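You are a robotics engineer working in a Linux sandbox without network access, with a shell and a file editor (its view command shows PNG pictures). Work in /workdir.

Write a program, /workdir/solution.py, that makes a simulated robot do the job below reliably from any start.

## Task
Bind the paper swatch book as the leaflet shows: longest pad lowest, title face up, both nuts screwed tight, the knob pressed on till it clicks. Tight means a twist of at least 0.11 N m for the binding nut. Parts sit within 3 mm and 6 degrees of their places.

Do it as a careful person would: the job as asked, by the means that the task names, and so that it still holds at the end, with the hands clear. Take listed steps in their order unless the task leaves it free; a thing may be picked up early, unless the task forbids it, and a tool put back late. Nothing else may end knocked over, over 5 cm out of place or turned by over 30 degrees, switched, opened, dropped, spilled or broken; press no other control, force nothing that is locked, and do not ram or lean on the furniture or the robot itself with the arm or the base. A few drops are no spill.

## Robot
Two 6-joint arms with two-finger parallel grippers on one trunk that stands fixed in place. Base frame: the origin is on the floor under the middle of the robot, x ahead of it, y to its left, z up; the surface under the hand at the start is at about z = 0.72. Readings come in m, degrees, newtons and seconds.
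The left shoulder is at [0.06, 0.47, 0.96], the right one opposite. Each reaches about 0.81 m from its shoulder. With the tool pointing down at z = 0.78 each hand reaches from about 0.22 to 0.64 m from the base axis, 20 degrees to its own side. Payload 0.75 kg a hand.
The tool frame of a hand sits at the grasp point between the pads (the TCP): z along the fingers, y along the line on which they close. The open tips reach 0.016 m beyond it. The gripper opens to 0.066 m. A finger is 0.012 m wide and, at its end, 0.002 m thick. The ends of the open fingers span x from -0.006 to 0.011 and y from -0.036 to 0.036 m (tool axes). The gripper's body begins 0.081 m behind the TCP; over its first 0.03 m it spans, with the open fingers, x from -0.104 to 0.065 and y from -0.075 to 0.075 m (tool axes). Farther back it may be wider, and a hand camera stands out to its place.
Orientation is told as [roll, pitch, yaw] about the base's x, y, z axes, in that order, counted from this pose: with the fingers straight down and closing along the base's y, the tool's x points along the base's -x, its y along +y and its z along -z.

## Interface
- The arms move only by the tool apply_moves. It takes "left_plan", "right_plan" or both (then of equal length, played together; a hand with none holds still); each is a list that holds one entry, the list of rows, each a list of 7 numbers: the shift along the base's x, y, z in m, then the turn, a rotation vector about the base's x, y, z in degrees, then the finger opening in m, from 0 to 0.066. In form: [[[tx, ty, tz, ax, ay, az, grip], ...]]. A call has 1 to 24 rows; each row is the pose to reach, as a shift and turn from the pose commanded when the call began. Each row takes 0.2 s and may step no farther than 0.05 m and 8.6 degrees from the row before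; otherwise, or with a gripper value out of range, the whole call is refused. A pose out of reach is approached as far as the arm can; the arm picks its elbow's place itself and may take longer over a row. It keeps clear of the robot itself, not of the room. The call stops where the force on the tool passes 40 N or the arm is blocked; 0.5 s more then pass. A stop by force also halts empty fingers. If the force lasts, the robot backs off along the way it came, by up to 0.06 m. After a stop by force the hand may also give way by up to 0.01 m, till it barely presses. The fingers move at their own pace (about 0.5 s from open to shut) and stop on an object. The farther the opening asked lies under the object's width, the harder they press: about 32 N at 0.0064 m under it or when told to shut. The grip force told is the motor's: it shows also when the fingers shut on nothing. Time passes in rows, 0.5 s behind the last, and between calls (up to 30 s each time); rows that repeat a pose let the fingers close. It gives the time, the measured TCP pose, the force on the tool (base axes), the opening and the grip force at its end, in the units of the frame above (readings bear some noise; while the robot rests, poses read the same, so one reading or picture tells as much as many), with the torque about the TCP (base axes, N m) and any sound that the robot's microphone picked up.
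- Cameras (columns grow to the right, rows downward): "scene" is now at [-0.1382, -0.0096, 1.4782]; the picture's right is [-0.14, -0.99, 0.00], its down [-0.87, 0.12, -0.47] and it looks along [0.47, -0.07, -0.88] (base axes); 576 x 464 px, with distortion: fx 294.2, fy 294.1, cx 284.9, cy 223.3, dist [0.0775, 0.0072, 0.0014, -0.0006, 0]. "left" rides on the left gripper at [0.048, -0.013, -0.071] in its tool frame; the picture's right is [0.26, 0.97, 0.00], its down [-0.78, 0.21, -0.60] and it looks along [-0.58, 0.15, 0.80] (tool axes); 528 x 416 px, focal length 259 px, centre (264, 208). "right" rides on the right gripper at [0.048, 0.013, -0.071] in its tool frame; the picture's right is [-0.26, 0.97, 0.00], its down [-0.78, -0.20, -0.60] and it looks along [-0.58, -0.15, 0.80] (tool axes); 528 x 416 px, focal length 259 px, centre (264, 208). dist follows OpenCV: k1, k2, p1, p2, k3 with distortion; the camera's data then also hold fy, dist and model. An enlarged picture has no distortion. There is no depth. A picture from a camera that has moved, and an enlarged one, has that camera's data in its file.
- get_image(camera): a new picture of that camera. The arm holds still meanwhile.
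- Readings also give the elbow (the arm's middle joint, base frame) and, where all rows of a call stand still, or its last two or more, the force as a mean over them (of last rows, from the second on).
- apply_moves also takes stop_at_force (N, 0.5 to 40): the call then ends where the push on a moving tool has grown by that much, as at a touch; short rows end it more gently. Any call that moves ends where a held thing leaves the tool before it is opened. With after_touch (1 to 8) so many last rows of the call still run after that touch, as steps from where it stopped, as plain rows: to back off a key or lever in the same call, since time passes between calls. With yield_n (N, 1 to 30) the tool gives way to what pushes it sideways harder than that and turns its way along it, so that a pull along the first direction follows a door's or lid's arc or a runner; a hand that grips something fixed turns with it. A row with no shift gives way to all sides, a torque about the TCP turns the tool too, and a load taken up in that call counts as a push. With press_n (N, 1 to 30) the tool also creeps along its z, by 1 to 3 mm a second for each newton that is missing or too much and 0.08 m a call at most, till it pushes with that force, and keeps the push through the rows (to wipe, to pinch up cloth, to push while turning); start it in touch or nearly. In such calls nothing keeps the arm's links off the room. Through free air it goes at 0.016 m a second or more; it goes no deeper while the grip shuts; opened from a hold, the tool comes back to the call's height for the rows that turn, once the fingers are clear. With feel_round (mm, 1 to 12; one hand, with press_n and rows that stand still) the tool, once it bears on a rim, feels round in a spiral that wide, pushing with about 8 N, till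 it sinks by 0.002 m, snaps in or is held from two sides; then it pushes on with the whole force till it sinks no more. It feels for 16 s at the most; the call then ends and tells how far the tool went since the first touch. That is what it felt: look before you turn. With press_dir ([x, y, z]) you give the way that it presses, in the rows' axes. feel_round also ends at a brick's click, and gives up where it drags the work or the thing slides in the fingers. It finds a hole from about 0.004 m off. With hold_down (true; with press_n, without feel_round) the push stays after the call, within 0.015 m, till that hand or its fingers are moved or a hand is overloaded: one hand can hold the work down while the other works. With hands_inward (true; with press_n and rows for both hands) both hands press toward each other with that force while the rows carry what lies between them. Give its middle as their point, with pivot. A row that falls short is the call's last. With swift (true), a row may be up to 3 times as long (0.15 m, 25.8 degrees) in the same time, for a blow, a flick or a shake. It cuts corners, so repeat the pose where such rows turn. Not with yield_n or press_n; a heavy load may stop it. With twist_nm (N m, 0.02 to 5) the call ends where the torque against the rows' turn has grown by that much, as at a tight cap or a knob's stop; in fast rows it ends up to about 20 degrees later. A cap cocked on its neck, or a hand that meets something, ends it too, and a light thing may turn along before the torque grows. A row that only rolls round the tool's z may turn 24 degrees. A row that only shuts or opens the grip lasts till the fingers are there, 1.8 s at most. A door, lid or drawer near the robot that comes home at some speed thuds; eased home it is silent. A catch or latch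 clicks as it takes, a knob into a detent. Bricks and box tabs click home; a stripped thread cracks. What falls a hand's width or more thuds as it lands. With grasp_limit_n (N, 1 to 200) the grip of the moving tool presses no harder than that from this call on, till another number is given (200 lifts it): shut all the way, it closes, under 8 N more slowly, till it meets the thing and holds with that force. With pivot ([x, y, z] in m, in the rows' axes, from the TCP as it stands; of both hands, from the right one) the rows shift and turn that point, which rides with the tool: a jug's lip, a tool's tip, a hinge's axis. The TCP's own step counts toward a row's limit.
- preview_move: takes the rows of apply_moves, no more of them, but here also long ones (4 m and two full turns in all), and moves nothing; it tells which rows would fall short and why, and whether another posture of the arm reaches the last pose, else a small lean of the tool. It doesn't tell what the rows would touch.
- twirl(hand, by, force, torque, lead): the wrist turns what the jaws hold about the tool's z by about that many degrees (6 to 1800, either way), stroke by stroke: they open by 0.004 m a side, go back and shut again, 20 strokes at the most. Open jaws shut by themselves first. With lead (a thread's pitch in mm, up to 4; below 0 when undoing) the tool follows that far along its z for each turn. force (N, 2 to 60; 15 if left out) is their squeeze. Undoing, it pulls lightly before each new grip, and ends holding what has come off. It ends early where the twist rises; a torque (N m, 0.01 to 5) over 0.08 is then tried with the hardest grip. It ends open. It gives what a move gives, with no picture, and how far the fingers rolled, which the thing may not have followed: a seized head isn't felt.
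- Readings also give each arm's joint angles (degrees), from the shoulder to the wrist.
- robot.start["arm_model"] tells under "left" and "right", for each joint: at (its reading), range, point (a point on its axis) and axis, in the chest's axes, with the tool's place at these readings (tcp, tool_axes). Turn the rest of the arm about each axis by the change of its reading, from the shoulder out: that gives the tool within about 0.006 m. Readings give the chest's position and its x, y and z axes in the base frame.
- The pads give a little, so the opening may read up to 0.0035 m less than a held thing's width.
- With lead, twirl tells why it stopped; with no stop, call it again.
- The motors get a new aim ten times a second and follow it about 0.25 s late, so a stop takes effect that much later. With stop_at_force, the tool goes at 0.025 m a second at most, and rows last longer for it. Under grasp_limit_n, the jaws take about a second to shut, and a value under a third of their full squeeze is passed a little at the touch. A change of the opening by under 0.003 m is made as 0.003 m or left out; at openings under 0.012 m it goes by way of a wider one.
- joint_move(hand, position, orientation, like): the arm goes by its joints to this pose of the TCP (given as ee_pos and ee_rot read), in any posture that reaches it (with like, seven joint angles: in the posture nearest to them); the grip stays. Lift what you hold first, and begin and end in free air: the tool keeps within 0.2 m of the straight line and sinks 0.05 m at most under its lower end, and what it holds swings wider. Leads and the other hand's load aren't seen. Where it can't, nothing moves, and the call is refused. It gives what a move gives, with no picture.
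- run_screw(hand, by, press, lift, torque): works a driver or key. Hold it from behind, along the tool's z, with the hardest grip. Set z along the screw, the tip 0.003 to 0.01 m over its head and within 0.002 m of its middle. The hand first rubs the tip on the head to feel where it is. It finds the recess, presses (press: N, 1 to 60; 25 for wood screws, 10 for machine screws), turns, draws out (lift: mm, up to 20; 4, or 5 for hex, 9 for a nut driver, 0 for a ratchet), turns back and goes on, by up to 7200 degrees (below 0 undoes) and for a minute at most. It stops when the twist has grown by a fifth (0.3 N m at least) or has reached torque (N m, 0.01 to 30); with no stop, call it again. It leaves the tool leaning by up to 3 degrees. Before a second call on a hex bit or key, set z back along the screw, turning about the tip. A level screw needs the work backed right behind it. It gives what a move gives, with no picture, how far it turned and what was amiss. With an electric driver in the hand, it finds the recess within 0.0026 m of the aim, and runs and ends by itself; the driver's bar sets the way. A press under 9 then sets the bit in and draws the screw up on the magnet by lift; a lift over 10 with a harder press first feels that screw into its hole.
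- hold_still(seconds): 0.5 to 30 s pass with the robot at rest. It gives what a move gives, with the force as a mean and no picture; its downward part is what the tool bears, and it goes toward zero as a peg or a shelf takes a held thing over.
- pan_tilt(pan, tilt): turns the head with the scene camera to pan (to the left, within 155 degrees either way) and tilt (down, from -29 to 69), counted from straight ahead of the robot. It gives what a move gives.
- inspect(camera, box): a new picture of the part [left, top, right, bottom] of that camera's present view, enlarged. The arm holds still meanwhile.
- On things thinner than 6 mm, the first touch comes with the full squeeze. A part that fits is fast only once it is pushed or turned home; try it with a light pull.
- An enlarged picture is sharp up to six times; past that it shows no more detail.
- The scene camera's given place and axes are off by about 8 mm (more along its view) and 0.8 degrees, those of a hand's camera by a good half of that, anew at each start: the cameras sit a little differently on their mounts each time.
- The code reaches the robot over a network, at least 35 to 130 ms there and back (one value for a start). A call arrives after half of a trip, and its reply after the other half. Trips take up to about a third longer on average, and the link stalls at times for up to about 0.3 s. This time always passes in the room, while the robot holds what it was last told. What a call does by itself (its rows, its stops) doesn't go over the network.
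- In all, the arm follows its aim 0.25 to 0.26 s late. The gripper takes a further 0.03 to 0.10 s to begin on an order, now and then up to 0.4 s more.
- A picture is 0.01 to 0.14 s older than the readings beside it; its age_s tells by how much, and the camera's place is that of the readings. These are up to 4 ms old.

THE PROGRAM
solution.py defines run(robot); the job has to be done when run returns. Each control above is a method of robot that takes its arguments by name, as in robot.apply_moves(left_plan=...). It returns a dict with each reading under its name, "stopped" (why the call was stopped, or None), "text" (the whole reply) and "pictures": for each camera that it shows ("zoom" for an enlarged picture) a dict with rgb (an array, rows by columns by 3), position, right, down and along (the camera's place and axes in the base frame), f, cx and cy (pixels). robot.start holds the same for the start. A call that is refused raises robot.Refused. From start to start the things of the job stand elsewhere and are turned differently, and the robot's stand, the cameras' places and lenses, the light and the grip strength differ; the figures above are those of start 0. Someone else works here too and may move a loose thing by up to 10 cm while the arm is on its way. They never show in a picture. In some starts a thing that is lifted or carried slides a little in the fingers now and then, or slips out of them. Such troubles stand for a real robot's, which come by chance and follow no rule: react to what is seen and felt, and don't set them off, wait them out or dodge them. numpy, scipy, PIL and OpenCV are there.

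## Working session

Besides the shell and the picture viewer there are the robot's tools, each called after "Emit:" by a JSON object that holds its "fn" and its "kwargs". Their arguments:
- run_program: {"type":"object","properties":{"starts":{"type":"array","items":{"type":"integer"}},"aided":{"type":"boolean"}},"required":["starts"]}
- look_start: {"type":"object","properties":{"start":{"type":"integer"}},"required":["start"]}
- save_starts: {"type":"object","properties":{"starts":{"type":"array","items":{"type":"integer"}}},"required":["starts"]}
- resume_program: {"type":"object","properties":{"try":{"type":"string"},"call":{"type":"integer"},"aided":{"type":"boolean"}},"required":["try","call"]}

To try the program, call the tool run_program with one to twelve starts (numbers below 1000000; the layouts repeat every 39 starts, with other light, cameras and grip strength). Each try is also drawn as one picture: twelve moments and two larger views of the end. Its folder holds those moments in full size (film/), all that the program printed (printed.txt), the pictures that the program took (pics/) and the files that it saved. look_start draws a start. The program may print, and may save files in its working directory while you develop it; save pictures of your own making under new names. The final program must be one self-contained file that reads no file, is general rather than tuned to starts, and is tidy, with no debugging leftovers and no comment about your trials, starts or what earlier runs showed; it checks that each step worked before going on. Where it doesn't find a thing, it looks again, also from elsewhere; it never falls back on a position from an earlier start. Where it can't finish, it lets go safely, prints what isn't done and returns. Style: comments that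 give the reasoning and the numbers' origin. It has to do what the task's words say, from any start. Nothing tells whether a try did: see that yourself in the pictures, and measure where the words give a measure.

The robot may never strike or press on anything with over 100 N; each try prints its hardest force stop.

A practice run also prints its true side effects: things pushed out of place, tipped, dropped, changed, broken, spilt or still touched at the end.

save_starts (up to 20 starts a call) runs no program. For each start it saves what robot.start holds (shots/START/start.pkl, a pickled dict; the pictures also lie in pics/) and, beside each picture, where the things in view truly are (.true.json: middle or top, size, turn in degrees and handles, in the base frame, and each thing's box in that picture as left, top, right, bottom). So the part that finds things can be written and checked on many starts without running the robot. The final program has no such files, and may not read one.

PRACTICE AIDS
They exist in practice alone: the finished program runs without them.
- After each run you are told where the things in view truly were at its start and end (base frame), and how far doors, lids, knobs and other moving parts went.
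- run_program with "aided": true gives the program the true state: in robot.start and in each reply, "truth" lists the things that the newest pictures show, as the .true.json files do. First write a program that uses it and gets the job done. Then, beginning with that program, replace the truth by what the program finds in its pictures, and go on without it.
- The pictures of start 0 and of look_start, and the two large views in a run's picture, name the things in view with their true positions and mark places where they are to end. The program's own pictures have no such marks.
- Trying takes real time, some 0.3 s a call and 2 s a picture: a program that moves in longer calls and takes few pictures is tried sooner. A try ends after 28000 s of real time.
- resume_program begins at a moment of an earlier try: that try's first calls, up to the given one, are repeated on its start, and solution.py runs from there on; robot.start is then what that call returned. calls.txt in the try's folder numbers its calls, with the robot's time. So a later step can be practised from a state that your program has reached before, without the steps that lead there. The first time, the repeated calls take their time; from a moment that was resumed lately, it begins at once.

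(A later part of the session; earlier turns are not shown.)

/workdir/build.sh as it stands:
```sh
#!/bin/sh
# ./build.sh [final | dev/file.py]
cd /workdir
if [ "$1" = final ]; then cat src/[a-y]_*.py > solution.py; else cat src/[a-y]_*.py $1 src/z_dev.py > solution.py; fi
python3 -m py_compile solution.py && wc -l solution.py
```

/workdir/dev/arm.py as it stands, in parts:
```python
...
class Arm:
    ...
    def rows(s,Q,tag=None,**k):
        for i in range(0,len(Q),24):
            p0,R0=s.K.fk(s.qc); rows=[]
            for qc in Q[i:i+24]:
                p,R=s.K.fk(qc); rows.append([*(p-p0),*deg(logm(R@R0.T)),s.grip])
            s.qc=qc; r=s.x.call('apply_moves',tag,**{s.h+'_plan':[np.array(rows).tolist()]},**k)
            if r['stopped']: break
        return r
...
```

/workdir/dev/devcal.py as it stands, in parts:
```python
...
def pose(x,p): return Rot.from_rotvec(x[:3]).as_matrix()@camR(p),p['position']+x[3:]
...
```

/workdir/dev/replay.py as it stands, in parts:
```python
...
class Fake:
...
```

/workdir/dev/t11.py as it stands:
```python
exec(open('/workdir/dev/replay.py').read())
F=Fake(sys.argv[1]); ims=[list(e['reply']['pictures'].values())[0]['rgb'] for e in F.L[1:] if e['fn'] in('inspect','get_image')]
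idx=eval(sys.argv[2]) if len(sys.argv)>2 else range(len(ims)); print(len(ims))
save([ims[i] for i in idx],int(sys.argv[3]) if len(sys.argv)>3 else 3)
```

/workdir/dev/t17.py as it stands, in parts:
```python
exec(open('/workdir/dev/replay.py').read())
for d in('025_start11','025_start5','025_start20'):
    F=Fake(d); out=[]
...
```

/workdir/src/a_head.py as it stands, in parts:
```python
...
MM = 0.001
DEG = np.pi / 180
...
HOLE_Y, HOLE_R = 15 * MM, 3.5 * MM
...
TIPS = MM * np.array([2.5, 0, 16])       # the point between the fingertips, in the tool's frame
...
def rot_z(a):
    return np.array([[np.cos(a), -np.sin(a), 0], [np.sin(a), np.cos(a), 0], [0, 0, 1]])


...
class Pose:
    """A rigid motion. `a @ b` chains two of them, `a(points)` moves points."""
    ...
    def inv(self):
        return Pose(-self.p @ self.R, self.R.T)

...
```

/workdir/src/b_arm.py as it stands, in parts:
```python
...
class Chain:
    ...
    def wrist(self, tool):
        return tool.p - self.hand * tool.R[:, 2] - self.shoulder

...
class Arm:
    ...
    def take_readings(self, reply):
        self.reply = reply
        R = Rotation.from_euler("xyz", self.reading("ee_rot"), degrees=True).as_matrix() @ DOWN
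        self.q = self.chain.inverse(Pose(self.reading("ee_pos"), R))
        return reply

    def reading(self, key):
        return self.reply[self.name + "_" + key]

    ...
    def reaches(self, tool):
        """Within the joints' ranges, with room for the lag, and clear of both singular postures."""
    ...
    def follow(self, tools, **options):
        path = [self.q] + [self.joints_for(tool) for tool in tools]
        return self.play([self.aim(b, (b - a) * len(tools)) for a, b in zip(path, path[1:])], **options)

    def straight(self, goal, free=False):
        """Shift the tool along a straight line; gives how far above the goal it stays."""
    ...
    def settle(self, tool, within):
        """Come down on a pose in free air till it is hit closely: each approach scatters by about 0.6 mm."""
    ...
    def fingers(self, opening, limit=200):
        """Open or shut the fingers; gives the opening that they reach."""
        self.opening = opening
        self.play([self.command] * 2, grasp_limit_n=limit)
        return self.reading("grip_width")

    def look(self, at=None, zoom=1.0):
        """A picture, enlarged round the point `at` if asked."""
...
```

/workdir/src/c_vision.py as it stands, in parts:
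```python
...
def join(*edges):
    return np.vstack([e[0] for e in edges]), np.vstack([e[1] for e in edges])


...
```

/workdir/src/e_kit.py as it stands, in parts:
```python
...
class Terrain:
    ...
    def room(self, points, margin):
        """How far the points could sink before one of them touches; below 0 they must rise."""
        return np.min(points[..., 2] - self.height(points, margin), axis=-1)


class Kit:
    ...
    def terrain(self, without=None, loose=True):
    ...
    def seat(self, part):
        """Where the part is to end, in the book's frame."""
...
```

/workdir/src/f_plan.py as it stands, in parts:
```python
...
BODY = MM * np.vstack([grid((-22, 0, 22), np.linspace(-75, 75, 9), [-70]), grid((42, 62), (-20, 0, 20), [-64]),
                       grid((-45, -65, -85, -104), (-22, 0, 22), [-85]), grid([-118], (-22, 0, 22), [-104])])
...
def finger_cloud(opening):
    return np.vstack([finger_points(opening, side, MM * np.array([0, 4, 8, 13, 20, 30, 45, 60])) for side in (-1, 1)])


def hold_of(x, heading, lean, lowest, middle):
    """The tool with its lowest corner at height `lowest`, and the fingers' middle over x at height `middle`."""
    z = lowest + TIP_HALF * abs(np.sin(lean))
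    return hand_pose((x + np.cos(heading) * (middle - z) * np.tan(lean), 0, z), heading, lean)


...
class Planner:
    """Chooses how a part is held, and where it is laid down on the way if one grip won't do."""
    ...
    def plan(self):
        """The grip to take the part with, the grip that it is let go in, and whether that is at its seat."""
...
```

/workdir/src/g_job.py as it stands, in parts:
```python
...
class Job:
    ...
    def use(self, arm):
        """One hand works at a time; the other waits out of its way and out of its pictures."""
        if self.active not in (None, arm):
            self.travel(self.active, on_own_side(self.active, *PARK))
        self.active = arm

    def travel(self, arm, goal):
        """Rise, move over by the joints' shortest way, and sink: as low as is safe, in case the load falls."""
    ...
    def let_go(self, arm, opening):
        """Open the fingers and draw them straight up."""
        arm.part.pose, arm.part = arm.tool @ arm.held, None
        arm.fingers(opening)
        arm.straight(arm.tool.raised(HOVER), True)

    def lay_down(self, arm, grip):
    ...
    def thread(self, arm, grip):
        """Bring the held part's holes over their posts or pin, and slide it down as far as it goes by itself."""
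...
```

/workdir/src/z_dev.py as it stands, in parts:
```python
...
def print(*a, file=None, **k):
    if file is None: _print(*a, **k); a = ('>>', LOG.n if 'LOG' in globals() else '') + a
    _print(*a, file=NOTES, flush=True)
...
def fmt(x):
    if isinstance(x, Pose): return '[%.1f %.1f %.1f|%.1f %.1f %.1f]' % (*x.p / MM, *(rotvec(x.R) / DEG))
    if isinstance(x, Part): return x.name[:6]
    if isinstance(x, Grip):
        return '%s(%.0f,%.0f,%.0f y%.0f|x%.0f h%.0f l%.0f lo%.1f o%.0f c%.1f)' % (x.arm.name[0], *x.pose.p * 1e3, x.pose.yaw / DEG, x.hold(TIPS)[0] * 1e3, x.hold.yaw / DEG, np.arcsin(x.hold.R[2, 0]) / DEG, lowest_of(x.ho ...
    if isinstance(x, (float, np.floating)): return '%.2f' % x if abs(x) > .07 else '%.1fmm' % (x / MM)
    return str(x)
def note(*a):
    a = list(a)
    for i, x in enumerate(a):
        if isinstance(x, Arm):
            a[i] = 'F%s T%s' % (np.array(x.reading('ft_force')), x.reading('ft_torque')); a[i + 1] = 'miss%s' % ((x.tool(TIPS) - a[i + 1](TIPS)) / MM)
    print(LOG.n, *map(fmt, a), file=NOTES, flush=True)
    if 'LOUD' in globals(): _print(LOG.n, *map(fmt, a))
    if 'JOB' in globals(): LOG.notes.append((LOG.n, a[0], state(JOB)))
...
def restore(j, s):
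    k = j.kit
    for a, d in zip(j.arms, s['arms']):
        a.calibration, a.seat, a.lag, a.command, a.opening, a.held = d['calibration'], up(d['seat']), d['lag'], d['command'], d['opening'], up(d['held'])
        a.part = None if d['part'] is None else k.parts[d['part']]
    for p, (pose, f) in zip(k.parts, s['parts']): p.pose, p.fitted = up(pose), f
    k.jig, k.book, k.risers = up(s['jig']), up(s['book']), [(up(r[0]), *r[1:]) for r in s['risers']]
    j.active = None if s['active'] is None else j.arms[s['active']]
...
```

```bash
cd /workdir && cat dev/e7.py; grep -l "twist" runs/*/solution.py; for r in 013_start0 014_start0 015_start0 016_start0; do echo $r; head -c 1500 runs/$r/printed.txt; done; ls *.png pics | head -30
```

```text
def run(robot):
    x,A,o=begin(robot); a=A['right']
    try:
        devcal(a,o); x.log[0]['cal']=a.cal
        def tr(n): print('   ',[(t['centre'],t['yaw'],t['tilt']) for t in things(x,n)][:1])
        def extra(r):
            t=[l for l in r['text'].split('\n') if not l.startswith(('left','right','chest','head','time'))]
            if t: print('   TEXT',t)
        R=lean(0,0); a.go([.43,-.25,.9],R)
        n=things(x,'pull knob')[0]; R=lean(-30,0); tip=np.r_[n['centre'][:2],.729+.004]
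        a.fingers(.035); a.go(tcp(tip+[0,0,.04],R),R); a.pic('knob above'); a.zoom(tip,4); a.line(tcp(tip+[0,0,.003],R)); a.settle(tcp(tip,R),R); a.pic('knob at')
        a.fingers(0,3); st(a,'shut'); a.line(tcp(tip+[0,0,.075],R)); a.zoom(a.pose()[0]+[0,0,-.01],3)
        top=o+[-.074,0,.012+.004]; R=lean(0,0)
        a.go(tcp(top+[-.02,0,.05],R),R); a.go(tcp(top+[-.02,0,.004],R),R); a.zoom(top,2.5); a.settle(tcp(top+[0,0,.002],R),R); a.zoom(top,3); st(a,'over'); tr('pull knob')
        a.learn=0
        for k in range(1,13):
            r=a.go(tcp(top+[0,0,.002-.002*k],R),R); st(a,'down %d'%k); extra(r)
            if 'click' in r['text']: break
        tr('pull knob'); a.zoom(top,3); a.go(tcp(top+[0,0,-.006],R),R); a.fingers(.035,2); a.line(tcp(top+[0,0,.05],R)); a.learn=1; a.zoom(top,4); tr('pull knob')
        R=lean(0,0); a.go([.43,-.25,.9],R)
        n=min(things(x,'binding nut'),key=lambda t:t['centre'][0]); tip=np.r_[n['centre'][:2],.729+.002]
        a.go(tcp(tip+[0,0,.04],R),R); a.line(tcp(tip+[0,0,.003],R)); a.settle(tcp(tip,R),R)
        a.fingers(0,3); a.line(tcp(tip+[0,0,.075],R))
        top=o+[.074,-.015,.057+.002]
        a.go(tcp(top+[0,0,.004],R),R); a.settle(tcp(top+[0,0,.002],R),R); a.learn=0
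        for k in range(1,6): r=a.go(tcp(top+[0,0,.002-.0014*k],R),R); extra(r)
        st(a); tr('binding nut'); z=a.pose()[0]; az=45
        for k in range(22):
            q=a.q(); n=14
            Q=[a.ff(a.ik(z-[0,0,.0007*i/n],lean(y,0,False)),q) for i,y in enumerate(np.linspace(az+135 if k else 180,az-135,n+1))][1:]
            r=a.rows(Q,twist_nm=.15); extra(r); print(k,deg(a.q()[5]).round(1),a.get('ft_torque'),a.get('ft_force'),a.pose()[0][2].round(4),end=''); tr('binding nut')
            if r['stopped']: break
            a.fingers(.024,2); z=np.r_[z[:2],things(x,'binding nut')[0]['centre'][2]-.0065+.002+.016]
            a.rows([a.ff(a.ik(z,lean(y,0,False)),q) for y in np.linspace(az-135,az+135,n+1)][1:]); a.fingers(0,2)
        a.zoom(z,3)
    finally: x.save()
runs/014_start0/solution.py
013_start0
right 6 cal [ 0.12 -0.2   0.19 -0.01 -0.27  0.29 -0.46  0.1   0.01] [ 5.   1.7 -3.4] 0.27
[np.float64(0.64), np.float64(0.41), np.float64(0.8), np.float64(0.54), np.float64(1.14), np.float64(0.65)]
32 at tip [ 431.6 -296.3  731.1] w 0.035 0.1 F [4.2, 1.9, -3.0] T [-0.02, 0.01, 0.08]
33 shut tip [ 431.3 -295.7  731.2] w 0.0144 32.5 F [3.5, 2.6, -0.5] T [-0.03, -0.02, -0.04]
    [([0.43, -0.297, 0.811], -164.0, 0), ([0.579, -0.422, 0.726], 31.0, 0)]
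[np.float64(0.5), np.float64(0.69), np.float64(0.7), np.float64(1.41), np.float64(1.1), np.float64(0.58)]
48 over tip [ 464.5 -140.2  789.7] w 0.0144 32.4 F [-1.7, -1.1, -1.3] T [0.08, -0.05, -0.09]
    [([0.463, -0.14, 0.794], -164.0, 0), ([0.579, -0.422, 0.726], 31.0, 0)]
49 down 1 tip [ 463.7 -140.   788.6] w 0.0144 32.1 F [1.8, 1.2, 1.7] T [-0.06, -0.01, -0.03]
   TEXT [] None
50 down 2 tip [ 464.8 -140.7  788.5] w 0.0144 32.5 F [-6.5, -6.5, 2.6] T [-0.01, 0.1, 0.04]
   TEXT [] None
51 down 3 tip [ 464.8 -139.7  786.9] w 0.0144 31.8 F [-1.2, -0.7, 2.3] T [-0.1, 0.01, -0.09]
   TEXT [] None
52 down 4 tip [ 464.7 -139.9  785.9] w 0.0144 32.3 F [0.6, 0.4, 2.4] T [0.01, 0.09, 0.05]
   TEXT [] None
53 down 5 tip [ 464.7 -139.5  785.1] w 0.0144 32.4 F [-1.3, -0.2, 2.6] T [-0.18, 0.11, -0.05]
   TEXT [] None
54 down 6 tip [ 464.8 -139.5  785. ] w 0.0144 33.0 F [-7.0, -5.3, 4.1] T [0.09, -0.04, 0.11]
   TEXT [] None
55 down 7 tip [ 464.9 -139.5  785. ] w 0.0144 32.6 F [1.7, 1.0, 6.4] T [-0.11, 0.19, -0.14]
   TEXT [] None
56 down 8 tip 014_start0
right 6 cal [ 0.14 -0.21  0.19 -0.02 -0.24  0.38 -0.48  0.13  0.01] [ 4.6  1.7 -3.3] 0.29
32 shut tip [ 478.3 -491.2  732.6] w 0.0122 32.5 F [3.6, -0.6, 0.1] T [0.05, 0.07, -0.06]
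40 over tip [ 315.8 -125.2  746.9] w 0.0122 31.8 F [-0.2, -2.0, -1.3] T [0.02, -0.11, 0.13]
    [([0.316, -0.125, 0.764], -14.0, 3)]
41 down 1 tip [ 317.  -125.2  745.1] w 0.0122 32.5 F [0.9, 0.4, 3.0] T [-0.02, 0.07, -0.04]
42 down 2 tip [ 316.1 -124.1  743.8] w 0.0122 32.0 F [-1.4, -0.9, 2.9] T [-0.12, 0.03, 0.0]
43 down 3 tip [ 317.2 -124.3  741.4] w 0.0122 32.1 F [1.0, 0.2, 2.5] T [-0.04, 0.05, 0.04]
44 down 4 tip [ 315.9 -125.2  738.8] w 0.0122 32.0 F [-1.2, -1.7, 3.0] T [0.0, -0.08, 0.16]
45 down 5 tip [ 315.3 -126.   737.2] w 0.0122 32.1 F [-4.1, -5.0, 6.0] T [-0.1, -0.01, 0.13]
46 down 6 tip [ 316.6 -124.8  736.9] w 0.0122 32.2 F [-2.1, -3.5, 5.9] T [-0.1, 0.12, 0.04]
47 down 7 tip [ 316.8 -124.7  736.8] w 0.0122 32.2 F [-5.7, -6.6, 11.3] T [-0.13, 0.01, -0.04]
48 down 8 tip [ 316.9 -124.5  736.8] w 0.0122 32.1 F [-4.7, -7.5, 14.0] T [-0.04, 0.05, -0.07]
49 down 9 tip [ 317.3 -124.2  736.9] w 0.0122 32.4 F [-4.8, -7.5, 19.1] T [-0.21, 0.11, 0.1]
50 down 10 tip [ 317.4 -124.2  736.8] w 0.0122 32.4 F [-3.2, -5.4, 21.1] T [-0.33, 0.1, 0.0]
51 down 11 tip [ 317.5 -124.1  736.8] w 0.0122 31.8 F [-9.8, -13.1, 25.0] T [0.0, -0.13, -0.18]
52 down 12 tip [ 317.5 -124.1  736.8] w 0.0122 31.9 F [-7.5, -9.7, 28.5] T [-0.42, 0.12, 0.02]
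    [([0.317, -0.124, 0.754], -16.0, 2)]
    [([0.272, -0.169, 0.737015_start0
['stopped', 'text', 'time_s', 'left_ee_pos', 'left_ee_rot', 'left_ft_force', 'left_ft_torque', 'left_grip_width', 'left_finger_force', 'left_joint angles', 'left_elbow', 'right_ee_pos', 'right_ee_rot', 'right_ft_force', 'right_ft_torque', 'right_grip_width', 'right_finger_force', 'right_joint angles', 'right_elbow', 'chest position', 'chest axes', 'head pan, tilt', '4.00 times; it has an f, cx and cy of its own', 'truth', 'pictures', 'arm_model']
016_start0
5 (10, 8) tip [ 477.7 -491.1  738.6] w 0.0169 7.3 F [6.3, -1.3, -0.3] T [0.05, -0.06, -0.01]
    [([0.477, -0.492, 0.738], -32.0, 0)]
    [([0.477, -0.492, 0.737], -31.0, 0)]
11 (10, 200) tip [ 477.9 -492.2  739.2] w 0.0161 32.2 F [-3.5, -0.5, 3.4] T [0.06, 0.07, -0.04]
    [([0.478, -0.493, 0.738], -31.0, 0)]
    [([0.477, -0.493, 0.737], -31.0, 0)]
17 (7, 8) tip [ 477.9 -493.   736.6] w 0.0169 5.6 F [0.1, 0.2, 2.6] T [0.05, -0.08, 0.05]
    [([0.477, -0.494, 0.738], -32.0, 0)]
    [([0.477, -0.494, 0.737], -32.0, 0)]
23 (7, 200) tip [ 478.2 -494.2  737.8] w 0.0161 31.6 F [3.2, 0.3, 0.0] T [0.06, -0.08, -0.07]
    [([0.477, -0.494, 0.738], -31.0, 0)]
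    [([0.477, -0.495, 0.737], -31.0, 0)]
29 (4, 8) tip [ 476.5 -494.7  733.4] w 0.0169 5.7 F [-1.3, -0.6, 0.1] T [0.05, -0.07, 0.04]
    [([0.476, -0.496, 0.738], -32.0, 2)]
    [([0.477, -0.501, 0.735], -25.0, 40)]
m1.png
v.png
v1.png
v2.png

pics:
```

```bash
cd /workdir && cat start0/pics/000_scene.true.json 2>/dev/null | head -c 1500; ls start0/pics shots | head -60; cat tt.txt | head -50
```

```text
shots:
0
1
10
11
12
13
14
15
16
17
18
19
2
20
21
22
23
24
25
26
27
28
29
3
30
31
32
33
34
35
36
37
38
4
5
6
7
8
9

start0/pics:
000_left.json
000_left.png
000_right.json
000_right.png
000_scene.json
000_scene.png
== 0 [-8.0, 61.8] [0.3459, 0.075, 1.0344] [0.4411, -0.2719, 1.0046]
    front cover [0.516, -0.259, 0.74] [0.052, 0.068, 0.003] -90.0 0 [0.739, 0.742]
    spine strip [0.52, 0.097, 0.74] [0.052, 0.024, 0.003] -90.0 0 [0.739, 0.742]
    binding nut [0.431, -0.296, 0.735] [0.016, 0.016, 0.013] -164.0 0 [0.729, 0.742]
    binding nut [0.579, -0.422, 0.726] [0.016, 0.016, 0.013] 31.0 0 [0.72, 0.733]
    pull knob [0.478, -0.491, 0.737] [0.018, 0.018, 0.017] -32.0 0 [0.729, 0.746]
    posted back cover [0.39, -0.125, 0.758] [0.052, 0.172, 0.057] -90.0 0 [0.729, 0.786]
    swatch kit board [0.41, -0.125, 0.729] [0.74, 0.3, 0.019] -90.0 0 [0.72, 0.739]
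     L142:[0.341, 0.097]-90 L134:[0.337, -0.259]-90 L126:[0.333, -0.435]-90 L118:[0.329, 0.185]-90 L110:[0.325, 0.009]-90 L102:[0.321, -0.347]-90 L94:[0.503, 0.185]-90 L86:[0.507, 0.009]-90 L78:[0.511, -0.347]-90
== 1 [-1.8, 45.9] [0.3213, 0.1483, 1.061] [0.3239, -0.1395, 1.0263]
    front cover [0.516, -0.209, 0.74] [0.052, 0.068, 0.003] -90.0 0 [0.739, 0.742]
    spine strip [0.52, 0.147, 0.74] [0.052, 0.024, 0.003] -90.0 0 [0.739, 0.742]
    binding nut [0.58, 0.118, 0.726] [0.016, 0.016, 0.013] 155.0 0 [0.72, 0.733]
    binding nut [0.497, -0.08, 0.735] [0.016, 0.016, 0.013] -179.0 0 [0.729, 0.742]
    pull knob [0.579, -0.269, 0.728] [0.018, 0.018, 0.017] -6.0 0 [0.72, 0.737]
    posted back cover [0.39, -0.075, 0.758] [0.052, 0.172, 0.057] -90.0 0 [0.729, 0.786]
    swatch kit board [0.41, -0.075, 0.729] [0.74, 0.3, 0.019] -90.0 0 [0.72, 0.739]
     L142:[0.341, 0.147]-90 L134:[0.337, -0.209]-90 L126:[0.333, -0.385]-90 L118:[0.329, 0.235]-90 L110:[0.325, 0.059]-90 L102:[0.321, -0.297]-90 L94:[0.503, 0.235]-90 L86:[0.507, 0.059]-90 L78:[0.511, -0.297]-90
== 2 None [0.3646, 0.2034, 0.9808] [0.3443, -0.0721, 0.9606]
    front cover [0.516, -0.209, 0.74] [0.052, 0.068, 0.003] -90.0 0 [0.739, 0.742]
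    spine strip [0.52, 0.147, 0.74] [0.052, 0.024, 0.003] -90.0 0 [0.739, 0.742]
    binding nut [0.444, -0.341, 0.735] [0.016, 0.016, 0.013] 75.0 0 [0.729, 0.742]
    binding nut [0.579, 0.124, 0.726] [0.016, 0.016, 0.013] 89.0 0 [0.72, 0.733]
    posted back cover [0.39, -0.075, 0.758] [0.052, 0.172, 0.057] -90.0 0 [0.729, 0.786]
    swatch kit board [0.41, -0.075, 0.729] [0.74, 0.3, 0.019] -90.0 0 [0.72, 0.739]
     L142:[0.341, 0.147]-90 L134:[0.337, -0.209]-90 L126:[0.333, -0.385]-90 L118:[0.329, 0.235]-90 L110:[0.325, 0.059]-90 L102:[0.321, -0.297]-90 L94:[0.503, 0.235]-90 L86:[0.507, 0.059]-90 L78:[0.511, -0.297]-90
== 3 [7.6, 64.2] [0.386, 0.3356, 1.0504] [0.3779, -0.64, 0.9291]
    front cover [0.566, -0.159, 0.74] [0.052, 0.068, 0.003] -90.0 0 [0.739, 0.742]
    spine strip [0.57, 0.197, 0.74] [0.052, 0.024, 0.003] -90.0 0 [0.739, 0.742]
    binding nut [0.482, -0.11, 0.735] [0.016, 0.016, 0.013] 52.0 0 [0.729, 0.742]
    binding nut [0.516, 0.165, 0.735] [0.016, 0.016, 0.013] 178.0 0 [0.729, 0.742]
    pull knob [0.557, -0.363, 0.737] [0.018, 0.018, 0.017] 165.0 0 [0.729, 0.746]
    folded blue t-shirt [0.34, -0.797, 0.751] [0.189, 0.229, 0.021] -89.0 0 [0.738, 0.763]
    round stamp [0.51, -0.72, 0.736] [0.048, 0.048, 0.032] -90.0 0 [0.72, 0.752]
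     L142:[0.391, 0.197]-90 L134:[0.387, -0.159]-90 L126:[0.383, -0.335]-90 L118:[0.379, 0.285]-90 L110:[0.375, 0.109]-90 L102:[0.371, -0.247]-90 L94:[0.553, 0.285]-90 L86:[0.557, 0.109]-90 L78:[0.561, -0.247]-90
== 4 [-11.6, 57.2] [0.3541, 0.2223, 1.0606] [0.3275, -0.1316, 1.0569]
    front cover [0.516, -0.209, 0.74] [0.052, 0.068, 0.003] -90.0 0 [0.739, 0.742]
    spine strip [0.52, 0.147, 0.74] [0.052, 0.024, 0.003] -90.0 0 [0.739, 0.742]
    binding nut [0.576, 0.197, 0.726] [0.016, 0.016, 0.013] -23.0 0 [0.72, 0.733]
    binding nut [0.633, -0.105, 0.726] [0.016, 0.016, 0.013] -40.0 0 [0.72, 0.733]
    posted back cover [0.39, -0.075, 0.758] [0.052, 0.172, 0.057] -90.0 0 [0.729, 0.786]
    swatch kit board [0.41, -0.075, 0.729] [0.74, 0.3, 0.019] -90.0 0 [0.72, 0.739]
     L142:[0.341, 0.147]-90 L134:[0.337, -0.209]-90 L126:[0.333, -0.385]-90 L118:[0.329, 0.235]-90 L110:[0.325, 0.059]-90 L102:[0.321, -0.297]-90 L94:[0.503, 0.235]-90 L86:[0.507, 0.059]-90 L78:[0.511, -0.297]-90
== 5 [-4.1, 60.8] [0.3205, 0.1497, 1.0109] [0.3279, -0.1307, 1.044]
    front cover [0.516, -0.209, 0.74] [0.052, 0.068, 0.003] -90.0 0 [0.739, 0.742]
    spine strip [0.52, 0.147, 0.74] [0.052, 0.024, 0.003] -90.0 0 [0.739, 0.742]
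    binding nut [0.593, 0.043, 0.726] [0.016, 0.016, 0.013] 12.0 0 [0.72, 0.733]
    binding nut [0.65, -0.186, 0.726] [0.016, 0.016, 0.013] -26.0 0 [0.72, 0.733]
    pull knob [0.41, -0.275, 0.737] [0.018, 0.018, 0.017] -95.0 0 [0.729, 0.746]
    posted back cover [0.39, -0.075, 0.758] [0.052, 0.172, 0.057] -90.0 0 [0.729, 0.786]
```

```bash
cd /workdir && cat > dev/n1.py <<'EOF'
RESUME=('025_start20',426); LOUD=1
def strokes(j, arm, part):
    pl = Planner(j.kit, j.arms, part); seat = j.kit.book @ j.kit.seat(part); out=[]
    H = np.arange(-180, 180, 5) * DEG
    for lean in DEG*np.array([0,10,15,20,25,30,35]):
        hold = hold_of(0, 0, lean, 4*MM, 9*MM)
        tools=[seat @ Pose(R=rot_z(h)) @ hold for h in H]
        ok = [arm.reaches(t) and np.linalg.norm(arm.chain.wrist(t))<.58 and pl.terrain.room(t(finger_cloud(part.width+6*MM)),1.5*MM)>2*MM and t(BODY)[:,0].max()<pl.farthest for t in tools]
        s=''.join('x' if o else '.' for o in ok); run=max((s+s).split('.'),key=len); i=(s+s).index(run)
        out.append((min(len(run),len(H))*5, lean, H[0]+i*5*DEG, hold)); print(round(lean/DEG), s)
    return out
def tr(name):
    T=[t for e in LOG.log[::-1] if 'truth' in e['reply'] for t in e['reply']['truth'] if t['name']==name][:2]
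    return [(t['centre'],t['yaw'],t['tilt']) for t in T if t['centre'][2]>.75][:1]
def resumed(j):
    kit=j.kit
    for p in kit.sheets: p.pose=kit.book@kit.seat(p)
    print(fmt(kit.book),[fmt(p.pose) for p in kit.nuts+[kit.knob]])
    part=kit.nuts[0]
    while True:
        take, give, last = Planner(kit, j.arms, part).plan(); note("plan", part, take, give)
        j.take(part, take)
        if last: break
        j.lay_down(take.arm, give)
    arm=take.arm
    j.thread(arm, give); arm.look(); print(tr('binding nut'))
    j.let_go(arm, part.width+6*MM); arm.look(); arm.look(part.pose.p,3); print(tr('binding nut'))
    for a in j.arms: strokes(j,a,part)
    note('on')
EOF
./build.sh dev/n1.py
```

```text
1403 solution.py
```

Emit:
{"fn": "resume_program", "kwargs": {"try": "025_start20", "call": 426, "aided": true}}

```text
start 20: the program ran to its end; ended at 619 s after 42 calls; force stops 0; side effects: none; picture: runs/026_start20/film.png
truly, at the start (base frame, m): swatch pad middle [0.391, 0.197, 0.741], turned -90.0 degrees; swatch pad middle [0.387, -0.159, 0.741], turned -90.0 degrees; swatch pad middle [0.383, -0.335, 0.741], turned -90.0 degrees; swatch pad middle [0.379, 0.285, 0.741], turned -90.0 degrees; swatch pad middle [0.375, 0.109, 0.741], turned -90.0 degrees; swatch pad middle [0.371, -0.247, 0.741], turned -90.0 degrees; swatch pad middle [0.553, 0.285, 0.741], turned -90.0 degrees; swatch pad middle [0.557, 0.109, 0.741], turned -90.0 degrees; swatch pad middle [0.561, -0.247, 0.741], turned -90.0 degrees; front cover middle [0.566, -0.159, 0.74], turned -90.0 degrees; spine strip middle [0.57, 0.197, 0.74], turned -90.0 degrees; binding nut middle [0.45, -0.079, 0.735], turned 150.0 degrees; binding nut middle [0.553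, 0.039, 0.735], turned -134.0 degrees; pull knob middle [0.521, -0.076, 0.737], turned -100.0 degrees; posted back cover middle [0.44, -0.025, 0.758], turned -90.0 degrees; swatch kit board middle [0.46, -0.025, 0.729], turned -90.0 degrees
truly, at the end (base frame, m): swatch pad middle [0.456, -0.024, 0.737], turned -90.0 degrees; swatch pad middle [0.46, -0.025, 0.741], turned -90.0 degrees; swatch pad middle [0.464, -0.025, 0.745], turned -90.0 degrees; swatch pad middle [0.468, -0.025, 0.749], turned -91.0 degrees; swatch pad middle [0.472, -0.025, 0.752], turned -90.0 degrees; swatch pad middle [0.475, -0.025, 0.756], turned -90.0 degrees; swatch pad middle [0.48, -0.025, 0.76], turned -90.0 degrees; swatch pad middle [0.484, -0.025, 0.764], turned -90.0 degrees; swatch pad middle [0.487, -0.025, 0.768], turned -91.0 degrees; front cover middle [0.492, -0.024, 0.772], turned -92.0 degrees; spine strip middle [0.514, -0.025, 0.775], turned -90.0 degrees; binding nut middle [0.45, -0.079, 0.735], turned 150.0 degrees; binding nut middle [0.515, -0.01, 0.789], turned -146.0 degrees; pull knob middle [0.521, -0.076, 0.737], turned -100.0 degrees; swatch kit board middle [0.46, -0.025, 0.729], turned -90.0 degrees; posted back cover middle [0.441, -0.025, 0.758], turned -90.0 degrees
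[514.9 -18.1 733.8|0.0 -0.0 0.9] ['[553.4 45.5 731.7|0.0 -0.0 0.0]', '[451.4 -75.7 733.1|0.0 -0.0 0.0]', '[522.7 -70.8 731.2|0.0 -0.0 0.0]']
426 plan first  l(553,46,732 y-45|x2 h0 l30 lo3.5 o30 c0.0) l(515,-3,784 y-59|x2 h0 l30 lo3.5 o30 c0.1)
431 confirm first  [553.3 46.3 732.4|0.0 -0.0 -45.0] 0.95 1.00
435 confirm first  [552.6 46.7 732.8|-0.0 0.0 -45.0] 0.95 1.00
438 confirm first  [552.8 46.8 733.4|-0.0 0.0 -45.0] 0.88 1.00
440 grip first  15.0mm [0.2 0.6 1.1|-0.1 0.1 0.4]
442 held first  [502.8 15.5 801.4|2.8 5.2 -59.4] 0.87 [-1.5 -0.1 1.3|-0.4 5.7 0.0]
442 book first  [514.7 -16.6 733.1|0.0 -0.0 0.7] 0.95 0.51
449 entered first  [-0.6 -0.6  3. ] [2.2 0.5 1.2] [-10.0, 9.0, 7.3]
454 entered first  [-0.1  0.8  4.7] [ 0.6 -0.1  0.3] [-2.8, 2.9, 9.4]
463 entered first  [-0.8  0.4  3.1] [-0.   0.2 -3. ] [-9.3, 9.2, 7.3]
[([0.514, -0.01, 0.789], -146.0, 0)]
[([0.515, -0.01, 0.789], -146.0, 0)]
0 ........................................................................
10 ........................................................................
15 ........................................................................
20 ........................................................................
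25 .....................xxxxx..xxxxxx......................................
30 ...................xxxxxxx..xxxxxxxx....................................
35 .................xxxxxxxxxx.xxxxxxxxx...................................
0 ........................................................................
10 ........................................................................
15 ........................................................................
20 ...........................................xx..x........................
25 .......................................xxxxxx..xxxxxx...................
30 .....................................xxxxxxxx.xxxxxxxx..................
35 ....................................xxxxxxxxx.xxxxxxxxx.................
468 on
cpu 1
```

```bash
cd /workdir && ls runs | tail -2 && python3 dev/t11.py 026 "[-5,-4,-3,-2,-1]"
```

```text
025_start5
026_start20
7
```

View /workdir/v.png

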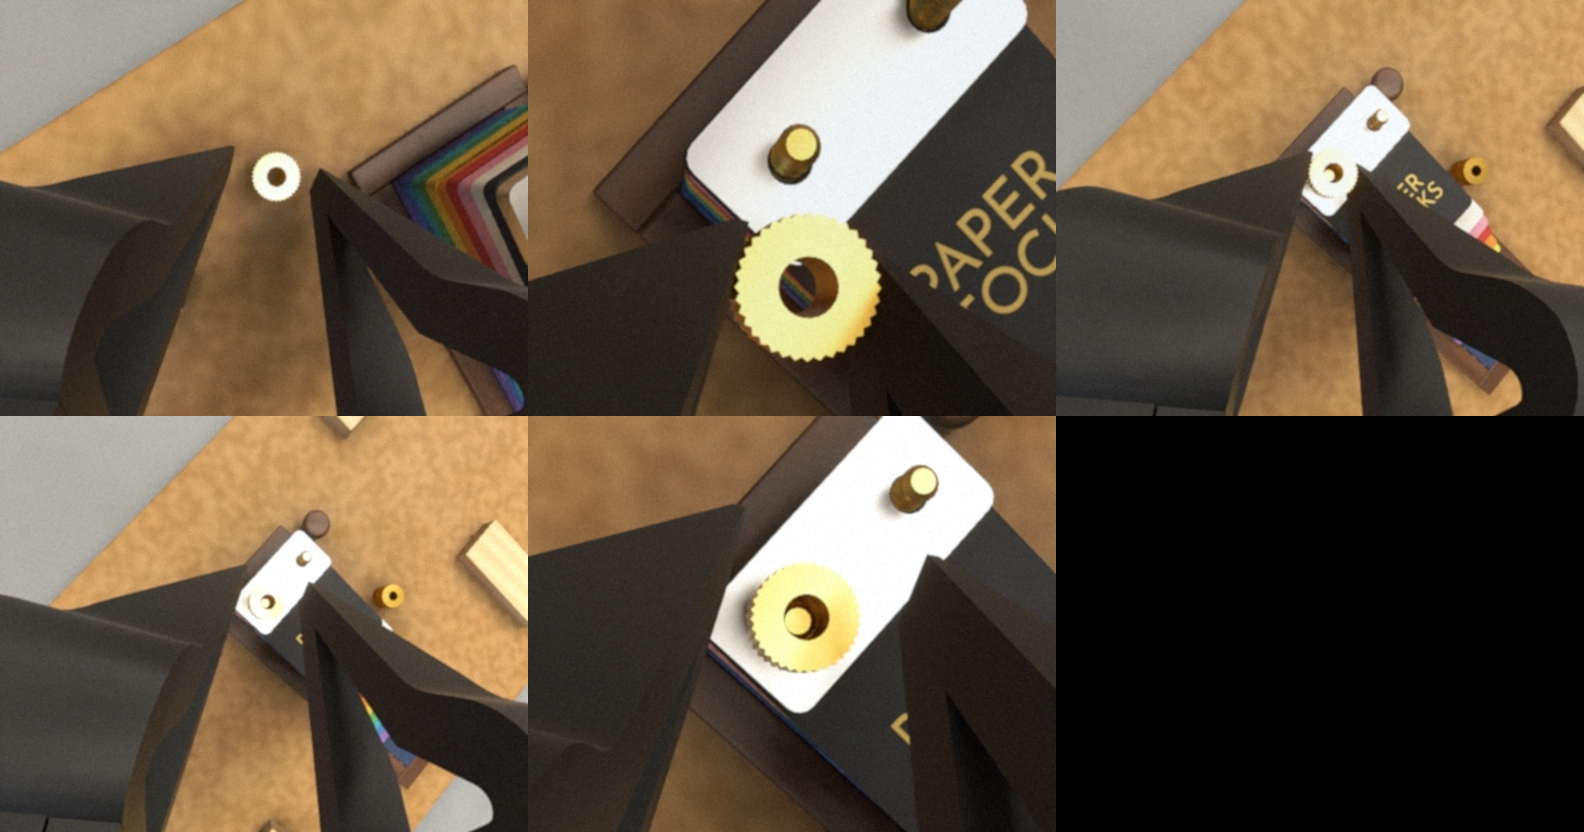

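```bash
cd /workdir && cat > dev/n2.py <<'EOF'
RESUME=('026_start20',468); LOUD=1
def strokes(j, part):
    pl = Planner(j.kit, j.arms, part); seat = j.kit.book @ j.kit.seat(part); out=[]
    H = np.arange(-180, 180, 5) * DEG
    for arm in j.arms:
      for lean in DEG*np.array([0,-10,-20,-25,-30,-35]):
        hold = hold_of(0, 0, lean, 4*MM, 9*MM)
        tools=[seat @ Pose(R=rot_z(h)) @ hold for h in H]
        ok = [arm.reaches(t) and np.linalg.norm(arm.chain.wrist(t))<.58 and pl.terrain.room(t(finger_cloud(part.width+6*MM)),1.5*MM)>2*MM and t(BODY)[:,0].max()<pl.farthest for t in tools]
        s=''.join('x' if o else '.' for o in ok); run=max((s+s).split('.'),key=len); i=(s+s).index(run)
        out.append(((min(len(run),len(H))-1)*5-abs(lean)/DEG*2, arm, lean, H[0]+i*5*DEG,(min(len(run),len(H))-1)*5*DEG, hold))
        if run: print(arm.name,round(lean/DEG), s)
    return max(out,key=first)
def tr(name):
    T=[t for e in LOG.log[::-1] if 'truth' in e['reply'] for t in e['reply']['truth'] if t['name']==name][:2]
    return [(t['centre'],t['yaw'],t['tilt']) for t in T if t['centre'][2]>.75][:1]
def resumed(j):
    kit=j.kit; part=kit.nuts[0]
    _,arm,lean,h0,span,hold=strokes(j,part); print(arm.name,lean/DEG,h0/DEG,span/DEG)
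    j.use(arm); arm.fingers(part.width+8*MM)
    def tool(h,z=0): return kit.book@kit.seat(part)@Pose((0,0,z),rot_z(h))@hold
    def where(h): return ((kit.book@kit.seat(part)).inv()@arm.tool@hold.inv()).p/MM
    j.travel(arm,tool(h0+span,35*MM)); arm.settle(tool(h0+span,20*MM),MM); arm.look(); arm.look(part.pose.p,3)
    arm.straight(tool(h0+span,2*MM),True); arm.look(); arm.look(part.pose.p,3)
    n=int(span/(7.5*DEG))+1
    for k in range(12):
        a=where(0); w=arm.fingers(0); b=where(0)
        r=arm.follow([tool(h0+span*(1-(i+1)/n),1*MM) for i in range(n)],twist_nm=.2)
        print(k,a,b,where(0),'w%.1f'%(w/MM),'F',arm.reading('ft_force'),'T',arm.reading('ft_torque'),'lag',(arm.command-arm.q)/DEG,tr('binding nut'),r['time_s'])
        arm.fingers(part.width+7*MM)
        arm.follow([tool(h0+span*((i+1)/n),2*MM) for i in range(n)])
    arm.look(); arm.look(part.pose.p,3)
    note('on')
EOF
./build.sh dev/n2.py
```

```text
1407 solution.py
```

Emit:
{"fn": "resume_program", "kwargs": {"try": "026_start20", "call": 468, "aided": true}}

```text
start 20: the program ran to its end; ended at 753 s after 66 calls; force stops 0; side effects: none; picture: runs/027_start20/film.png
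truly, at the start (base frame, m): swatch pad middle [0.391, 0.197, 0.741], turned -90.0 degrees; swatch pad middle [0.387, -0.159, 0.741], turned -90.0 degrees; swatch pad middle [0.383, -0.335, 0.741], turned -90.0 degrees; swatch pad middle [0.379, 0.285, 0.741], turned -90.0 degrees; swatch pad middle [0.375, 0.109, 0.741], turned -90.0 degrees; swatch pad middle [0.371, -0.247, 0.741], turned -90.0 degrees; swatch pad middle [0.553, 0.285, 0.741], turned -90.0 degrees; swatch pad middle [0.557, 0.109, 0.741], turned -90.0 degrees; swatch pad middle [0.561, -0.247, 0.741], turned -90.0 degrees; front cover middle [0.566, -0.159, 0.74], turned -90.0 degrees; spine strip middle [0.57, 0.197, 0.74], turned -90.0 degrees; binding nut middle [0.45, -0.079, 0.735], turned 150.0 degrees; binding nut middle [0.553, 0.039, 0.735], turned -134.0 degrees; pull knob middle [0.521, -0.076, 0.737], turned -100.0 degrees; posted back cover middle [0.44, -0.025, 0.758], turned -90.0 degrees; swatch kit board middle [0.46, -0.025, 0.729], turned -90.0 degrees
truly, at the end (base frame, m): swatch pad middle [0.454, -0.024, 0.737], turned -90.0 degrees; swatch pad middle [0.458, -0.024, 0.741], turned -90.0 degrees; swatch pad middle [0.462, -0.024, 0.745], turned -90.0 degrees; swatch pad middle [0.466, -0.024, 0.749], turned -90.0 degrees; swatch pad middle [0.47, -0.023, 0.752], turned -90.0 degrees; swatch pad middle [0.474, -0.023, 0.756], turned -90.0 degrees; swatch pad middle [0.478, -0.023, 0.76], turned -90.0 degrees; swatch pad middle [0.482, -0.023, 0.764], turned -90.0 degrees; swatch pad middle [0.486, -0.024, 0.768], turned -91.0 degrees; front cover middle [0.491, -0.024, 0.772], turned -91.0 degrees; spine strip middle [0.513, -0.024, 0.775], turned -91.0 degrees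; binding nut middle [0.449, -0.079, 0.735], turned 150.0 degrees; binding nut middle [0.513, -0.009, 0.786], turned -27.0 degrees; pull knob middle [0.52, -0.076, 0.737], turned -100.0 degrees; swatch kit board middle [0.459, -0.025, 0.729], turned -90.0 degrees; posted back cover middle [0.439, -0.024, 0.758], turned -90.0 degrees
.....................xxxxxxxxxxxxxxxxxx
right -25 ...xxxxxxxxxxxxx........................................................
right -30 .xxxxxxxxxxxxxxxxx......................................................
right -35 xxxxxxxxxxxxxxxxxxx.....................................................
right -29.999999999999996 -175.0 80.0
0 [-1.3 -1.4 -0.8] [ 1.  -1.9 -0.5] [ 3.3 -4.  -1.7] w14.7 F [-8.7, -13.1, 2.8] T [0.03, 0.1, 0.11] lag [ 0.8 -1.  -0.4 -0.2 -0.4  0.3] [([0.513, -0.009, 0.789], 135.0, 1)] 651.7
1 [ 0.3 -2.2 -0.1] [ 0.5 -1.8 -0.4] [ 2.4 -3.5 -1.3] w14.7 F [-8.2, -12.1, 3.2] T [0.13, 0.08, 0.08] lag [ 0.7 -0.8 -0.7 -0.4 -0.2  0.6] [([0.514, -0.009, 0.789], 54.0, 1)] 660.0
2 [-0.1 -2.7 -0.6] [ 0.2 -2.6 -0.4] [ 0.7 -3.9 -1.4] w15.0 F [-9.3, -13.3, 2.6] T [0.12, 0.11, 0.05] lag [ 0.7 -0.1 -2.  -0.2  0.6 -0.1] [([0.513, -0.009, 0.789], -26.0, 0)] 668.6
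3 [-0.9 -1.7 -1.7] [ 1.1 -3.3 -1.3] [ 2.3 -4.2 -2.6] w14.7 F [-8.9, -13.6, 1.3] T [0.14, -0.02, 0.07] lag [ 0.8 -0.7 -1.2 -0.5  0.2  0.4] [([0.513, -0.009, 0.788], -106.0, 1)] 676.9
4 [ 0.2 -3.  -0.6] [ 0.2 -2.5 -0.6] [ 1.1 -3.5 -1.5] w14.7 F [-5.0, -7.5, 0.6] T [-0.02, 0.06, 0.1] lag [ 0.6 -0.7 -0.8 -0.4 -0.3  0.3] [([0.513, -0.009, 0.788], 174.0, 1)] 685.4
5 [ 0.3 -2.   0.1] [ 0.2 -1.8  0.4] [ 2.4 -3.5 -0.3] w15.0 F [-8.8, -13.4, 3.6] T [0.01, 0.15, 0.09] lag [ 0.7 -0.5 -1.1 -0.2  0.1  0.3] [([0.514, -0.009, 0.788], 94.0, 1)] 694.3
6 [ 0.2 -2.2 -0.5] [ 0.3 -2.9 -0.7] [ 1.5 -3.5 -1.5] w14.7 F [-9.3, -13.1, 2.6] T [0.05, -0.04, 0.07] lag [ 0.7 -0.6 -1.1 -0.5  0.   0.6] [([0.513, -0.009, 0.788], 14.0, 1)] 703.4
7 [-0.1 -2.9  0.5] [-0.  -2.5  0.4] [ 1.8 -3.4 -0.4] w14.7 F [-8.7, -14.1, 2.9] T [0.04, -0.14, 0.03] lag [ 0.7 -0.4 -1.3 -0.3  0.3  0.6] [([0.514, -0.009, 0.787], -66.0, 1)] 712.5
8 [-1.  -1.7 -0.4] [ 0.3 -2.3 -0.2] [ 2.  -3.9 -1. ] w15.0 F [-8.1, -13.1, 2.6] T [0.08, 0.12, 0.08] lag [ 0.7 -0.3 -1.7 -0.2  0.5  0. ] [([0.513, -0.009, 0.787], -147.0, 0)] 721.4
9 [ 0.5 -2.5 -0.8] [ 0.4 -2.4 -1.2] [ 0.7 -3.8 -1.9] w14.7 F [-9.2, -13.7, 1.8] T [0.12, 0.06, 0.11] lag [ 0.7 -0.3 -1.8 -0.3  0.5  0.3] [([0.513, -0.009, 0.787], 133.0, 0)] 731.0
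10 [-0.5 -3.1 -0.3] [ 0.2 -3.2 -0.2] [ 1.4 -4.1 -1.3] w14.7 F [-9.1, -13.3, 1.9] T [0.1, 0.12, 0.08] lag [ 0.7 -0.2 -2.  -0.3  0.7  0.2] [([0.514, -0.009, 0.787], 53.0, 0)] 740.1
11 [ 0.5 -2.2  0.3] [ 0.8 -1.9  0.7] [ 1.5 -3.5 -0.3] w15.0 F [-8.8, -11.6, 2.7] T [0.08, 0.09, 0.11] lag [ 0.7 -0.4 -1.4 -0.3  0.2  0.2] [([0.513, -0.009, 0.787], -27.0, 1)] 749.2
534 on
cpu 1
```

```bash
cd /workdir && cat > dev/t18.py <<'EOF'
exec(open('/workdir/dev/replay.py').read())
F=Fake(sys.argv[1],False); base=F.L[0]['base']; a,b=int(sys.argv[2]),int(sys.argv[3])
j=Job(F); restore(j,F.L[0]['notes'][-1][2]); arm=j.arms[1]; print(arm.lag/DEG, fmt(j.kit.book))
for n in range(a,b):
    e=F.L[n-base]; r=e['reply']
    if 'left_ee_pos' not in r: continue
    arm.take_readings(r); rows=e['k'].get('right_plan',[[[0]*7]])[0]
    print(n,len(rows),np.array(rows[-1][:3])*1e3,'q',arm.q/DEG,'tips',(arm.tool(TIPS)-j.kit.book((0,HOLE_Y,0)))/MM,r['right_ft_force'])
EOF
python3 dev/t18.py 027 469 496; python3 dev/t11.py 027 "[0,1,2,3,4,5]"
```

```text
[[-0.41 -2.29 -0.85 -0.1  -0.16 -0.29]
 [ 0.31 -0.55 -0.36  0.16 -0.03  0.11]] [514.7 -16.6 733.1|0.0 -0.0 0.7]
469 1 [0. 0. 0.] q [  21.62  -32.85  141.8    -2.21   65.68 -138.46] tips [-262.11 -407.15  202.55] [-0.4, -0.4, 0.1]
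470 1 [0. 0. 0.] q [  21.62  -32.85  141.8    -2.21   65.68 -138.46] tips [-262.11 -407.15  202.55] [-0.8, -0.5, -0.3]
471 1 [0. 0. 0.] q [  21.62  -32.85  141.8    -2.21   65.68 -138.46] tips [-262.11 -407.15  202.55] [0.3, 0.3, -0.1]
472 2 [0. 0. 0.] q [  21.63  -32.71  141.78   -2.22   65.69 -138.44] tips [-262.13 -407.16  202.13] [-1.9, -1.9, -0.6]
473 24 [282.12 392.72 -83.64] q [ 37.22  55.89  44.98  27.71  62.   -54.44] tips [  1.89  -0.42 104.83] [-2.4, -2.7, 0.0]
474 1 [ -1.39  -0.97 -22.16] q [ 37.24  57.15  45.33  28.14  60.24 -55.22] tips [ 3.31  0.93 90.68] [0.0, -1.4, 2.1]
475 4 [ -2.55   2.96 -15.01] q [ 37.25  58.29  46.04  28.72  58.81 -55.91] tips [ 2.34  0.83 75.41] [2.1, 1.0, 2.6]
476 2 [ 1.63  1.24 25.14] q [ 37.34  57.9   46.06  28.4   59.57 -55.49] tips [ 0.33  0.17 78.54] [8.5, 5.8, -3.7]
477 2 [ -0.34   0.37 -22.05] q [ 37.36  58.23  46.02  29.11  58.76 -56.62] tips [ 1.15  2.9  76.69] [-3.3, -2.3, 2.0]
478 2 [ 6.04 -5.15 22.89] q [ 37.3   57.44  45.68  28.36  60.1  -55.7 ] tips [ 1.19  0.73 85.57] [14.7, 11.1, -2.7]
479 3 [ -8.09   3.6  -26.93] q [ 37.29  57.9   46.79  29.21  58.43 -56.22] tips [ 0.62  1.46 76.07] [2.3, 1.4, 3.2]
482 4 [  1.72  -1.57 -19.13] q [ 37.34  59.92  47.11  29.46  57.03 -57.14] tips [-1.13  0.01 52.85] [-2.7, -2.6, 2.9]
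485 2 [0. 0. 0.] q [ 37.17  59.93  47.14  29.64  56.65 -57.26] tips [ 1.13 -0.47 53.11] [3.6, 1.4, 1.3]
486 11 [-4.42  0.98 -6.17] q [ 50.21  60.48  46.25 -22.81  57.38  59.27] tips [ 4.76 -3.75 51.97] [-8.7, -13.1, 2.8]
487 2 [0. 0. 0.] q [ 50.63  60.5   46.26 -23.03  57.47  59.59] tips [ 1.78 -1.14 51.9 ] [-9.6, -14.9, 2.3]
488 11 [10.06 -3.77  9.8 ] q [ 37.14  60.    46.89  29.67  57.14 -57.38] tips [ 0.48 -0.73 53.53] [-12.6, -9.6, 2.2]
489 2 [0. 0. 0.] q [ 37.15  60.33  46.26  29.56  57.59 -57.26] tips [ 0.68 -0.35 53.2 ] [-6.1, -4.3, 2.5]
490 11 [-10.06   3.77  -9.8 ] q [ 50.23  60.28  46.55 -22.62  57.19  59.04] tips [ 3.91 -3.34 52.33] [-8.2, -12.1, 3.2]
491 2 [0. 0. 0.] q [ 50.68  60.42  46.39 -22.98  57.32  59.54] tips [ 1.14 -0.41 52.09] [-7.0, -10.7, 2.2]
492 11 [10.06 -3.77  9.8 ] q [ 37.12  59.85  47.3   29.77  56.92 -57.39] tips [ 0.07 -1.25 53.02] [-11.5, -9.1, 2.3]
493 2 [0. 0. 0.] q [ 37.02  60.13  46.71  29.98  57.44 -57.64] tips [ 0.41 -1.14 53.24] [-13.4, -8.9, 2.6]
494 11 [-10.06   3.77  -9.8 ] q [ 50.31  59.63  47.9  -22.82  56.37  59.72] tips [ 2.15 -3.79 52.21] [-9.3, -13.3, 2.6]
495 2 [0. 0. 0.] q [ 50.64  60.04  46.97 -22.85  57.07  59.68] tips [ 0.51 -0.99 52.75] [-8.6, -14.3, 3.1]
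6
```

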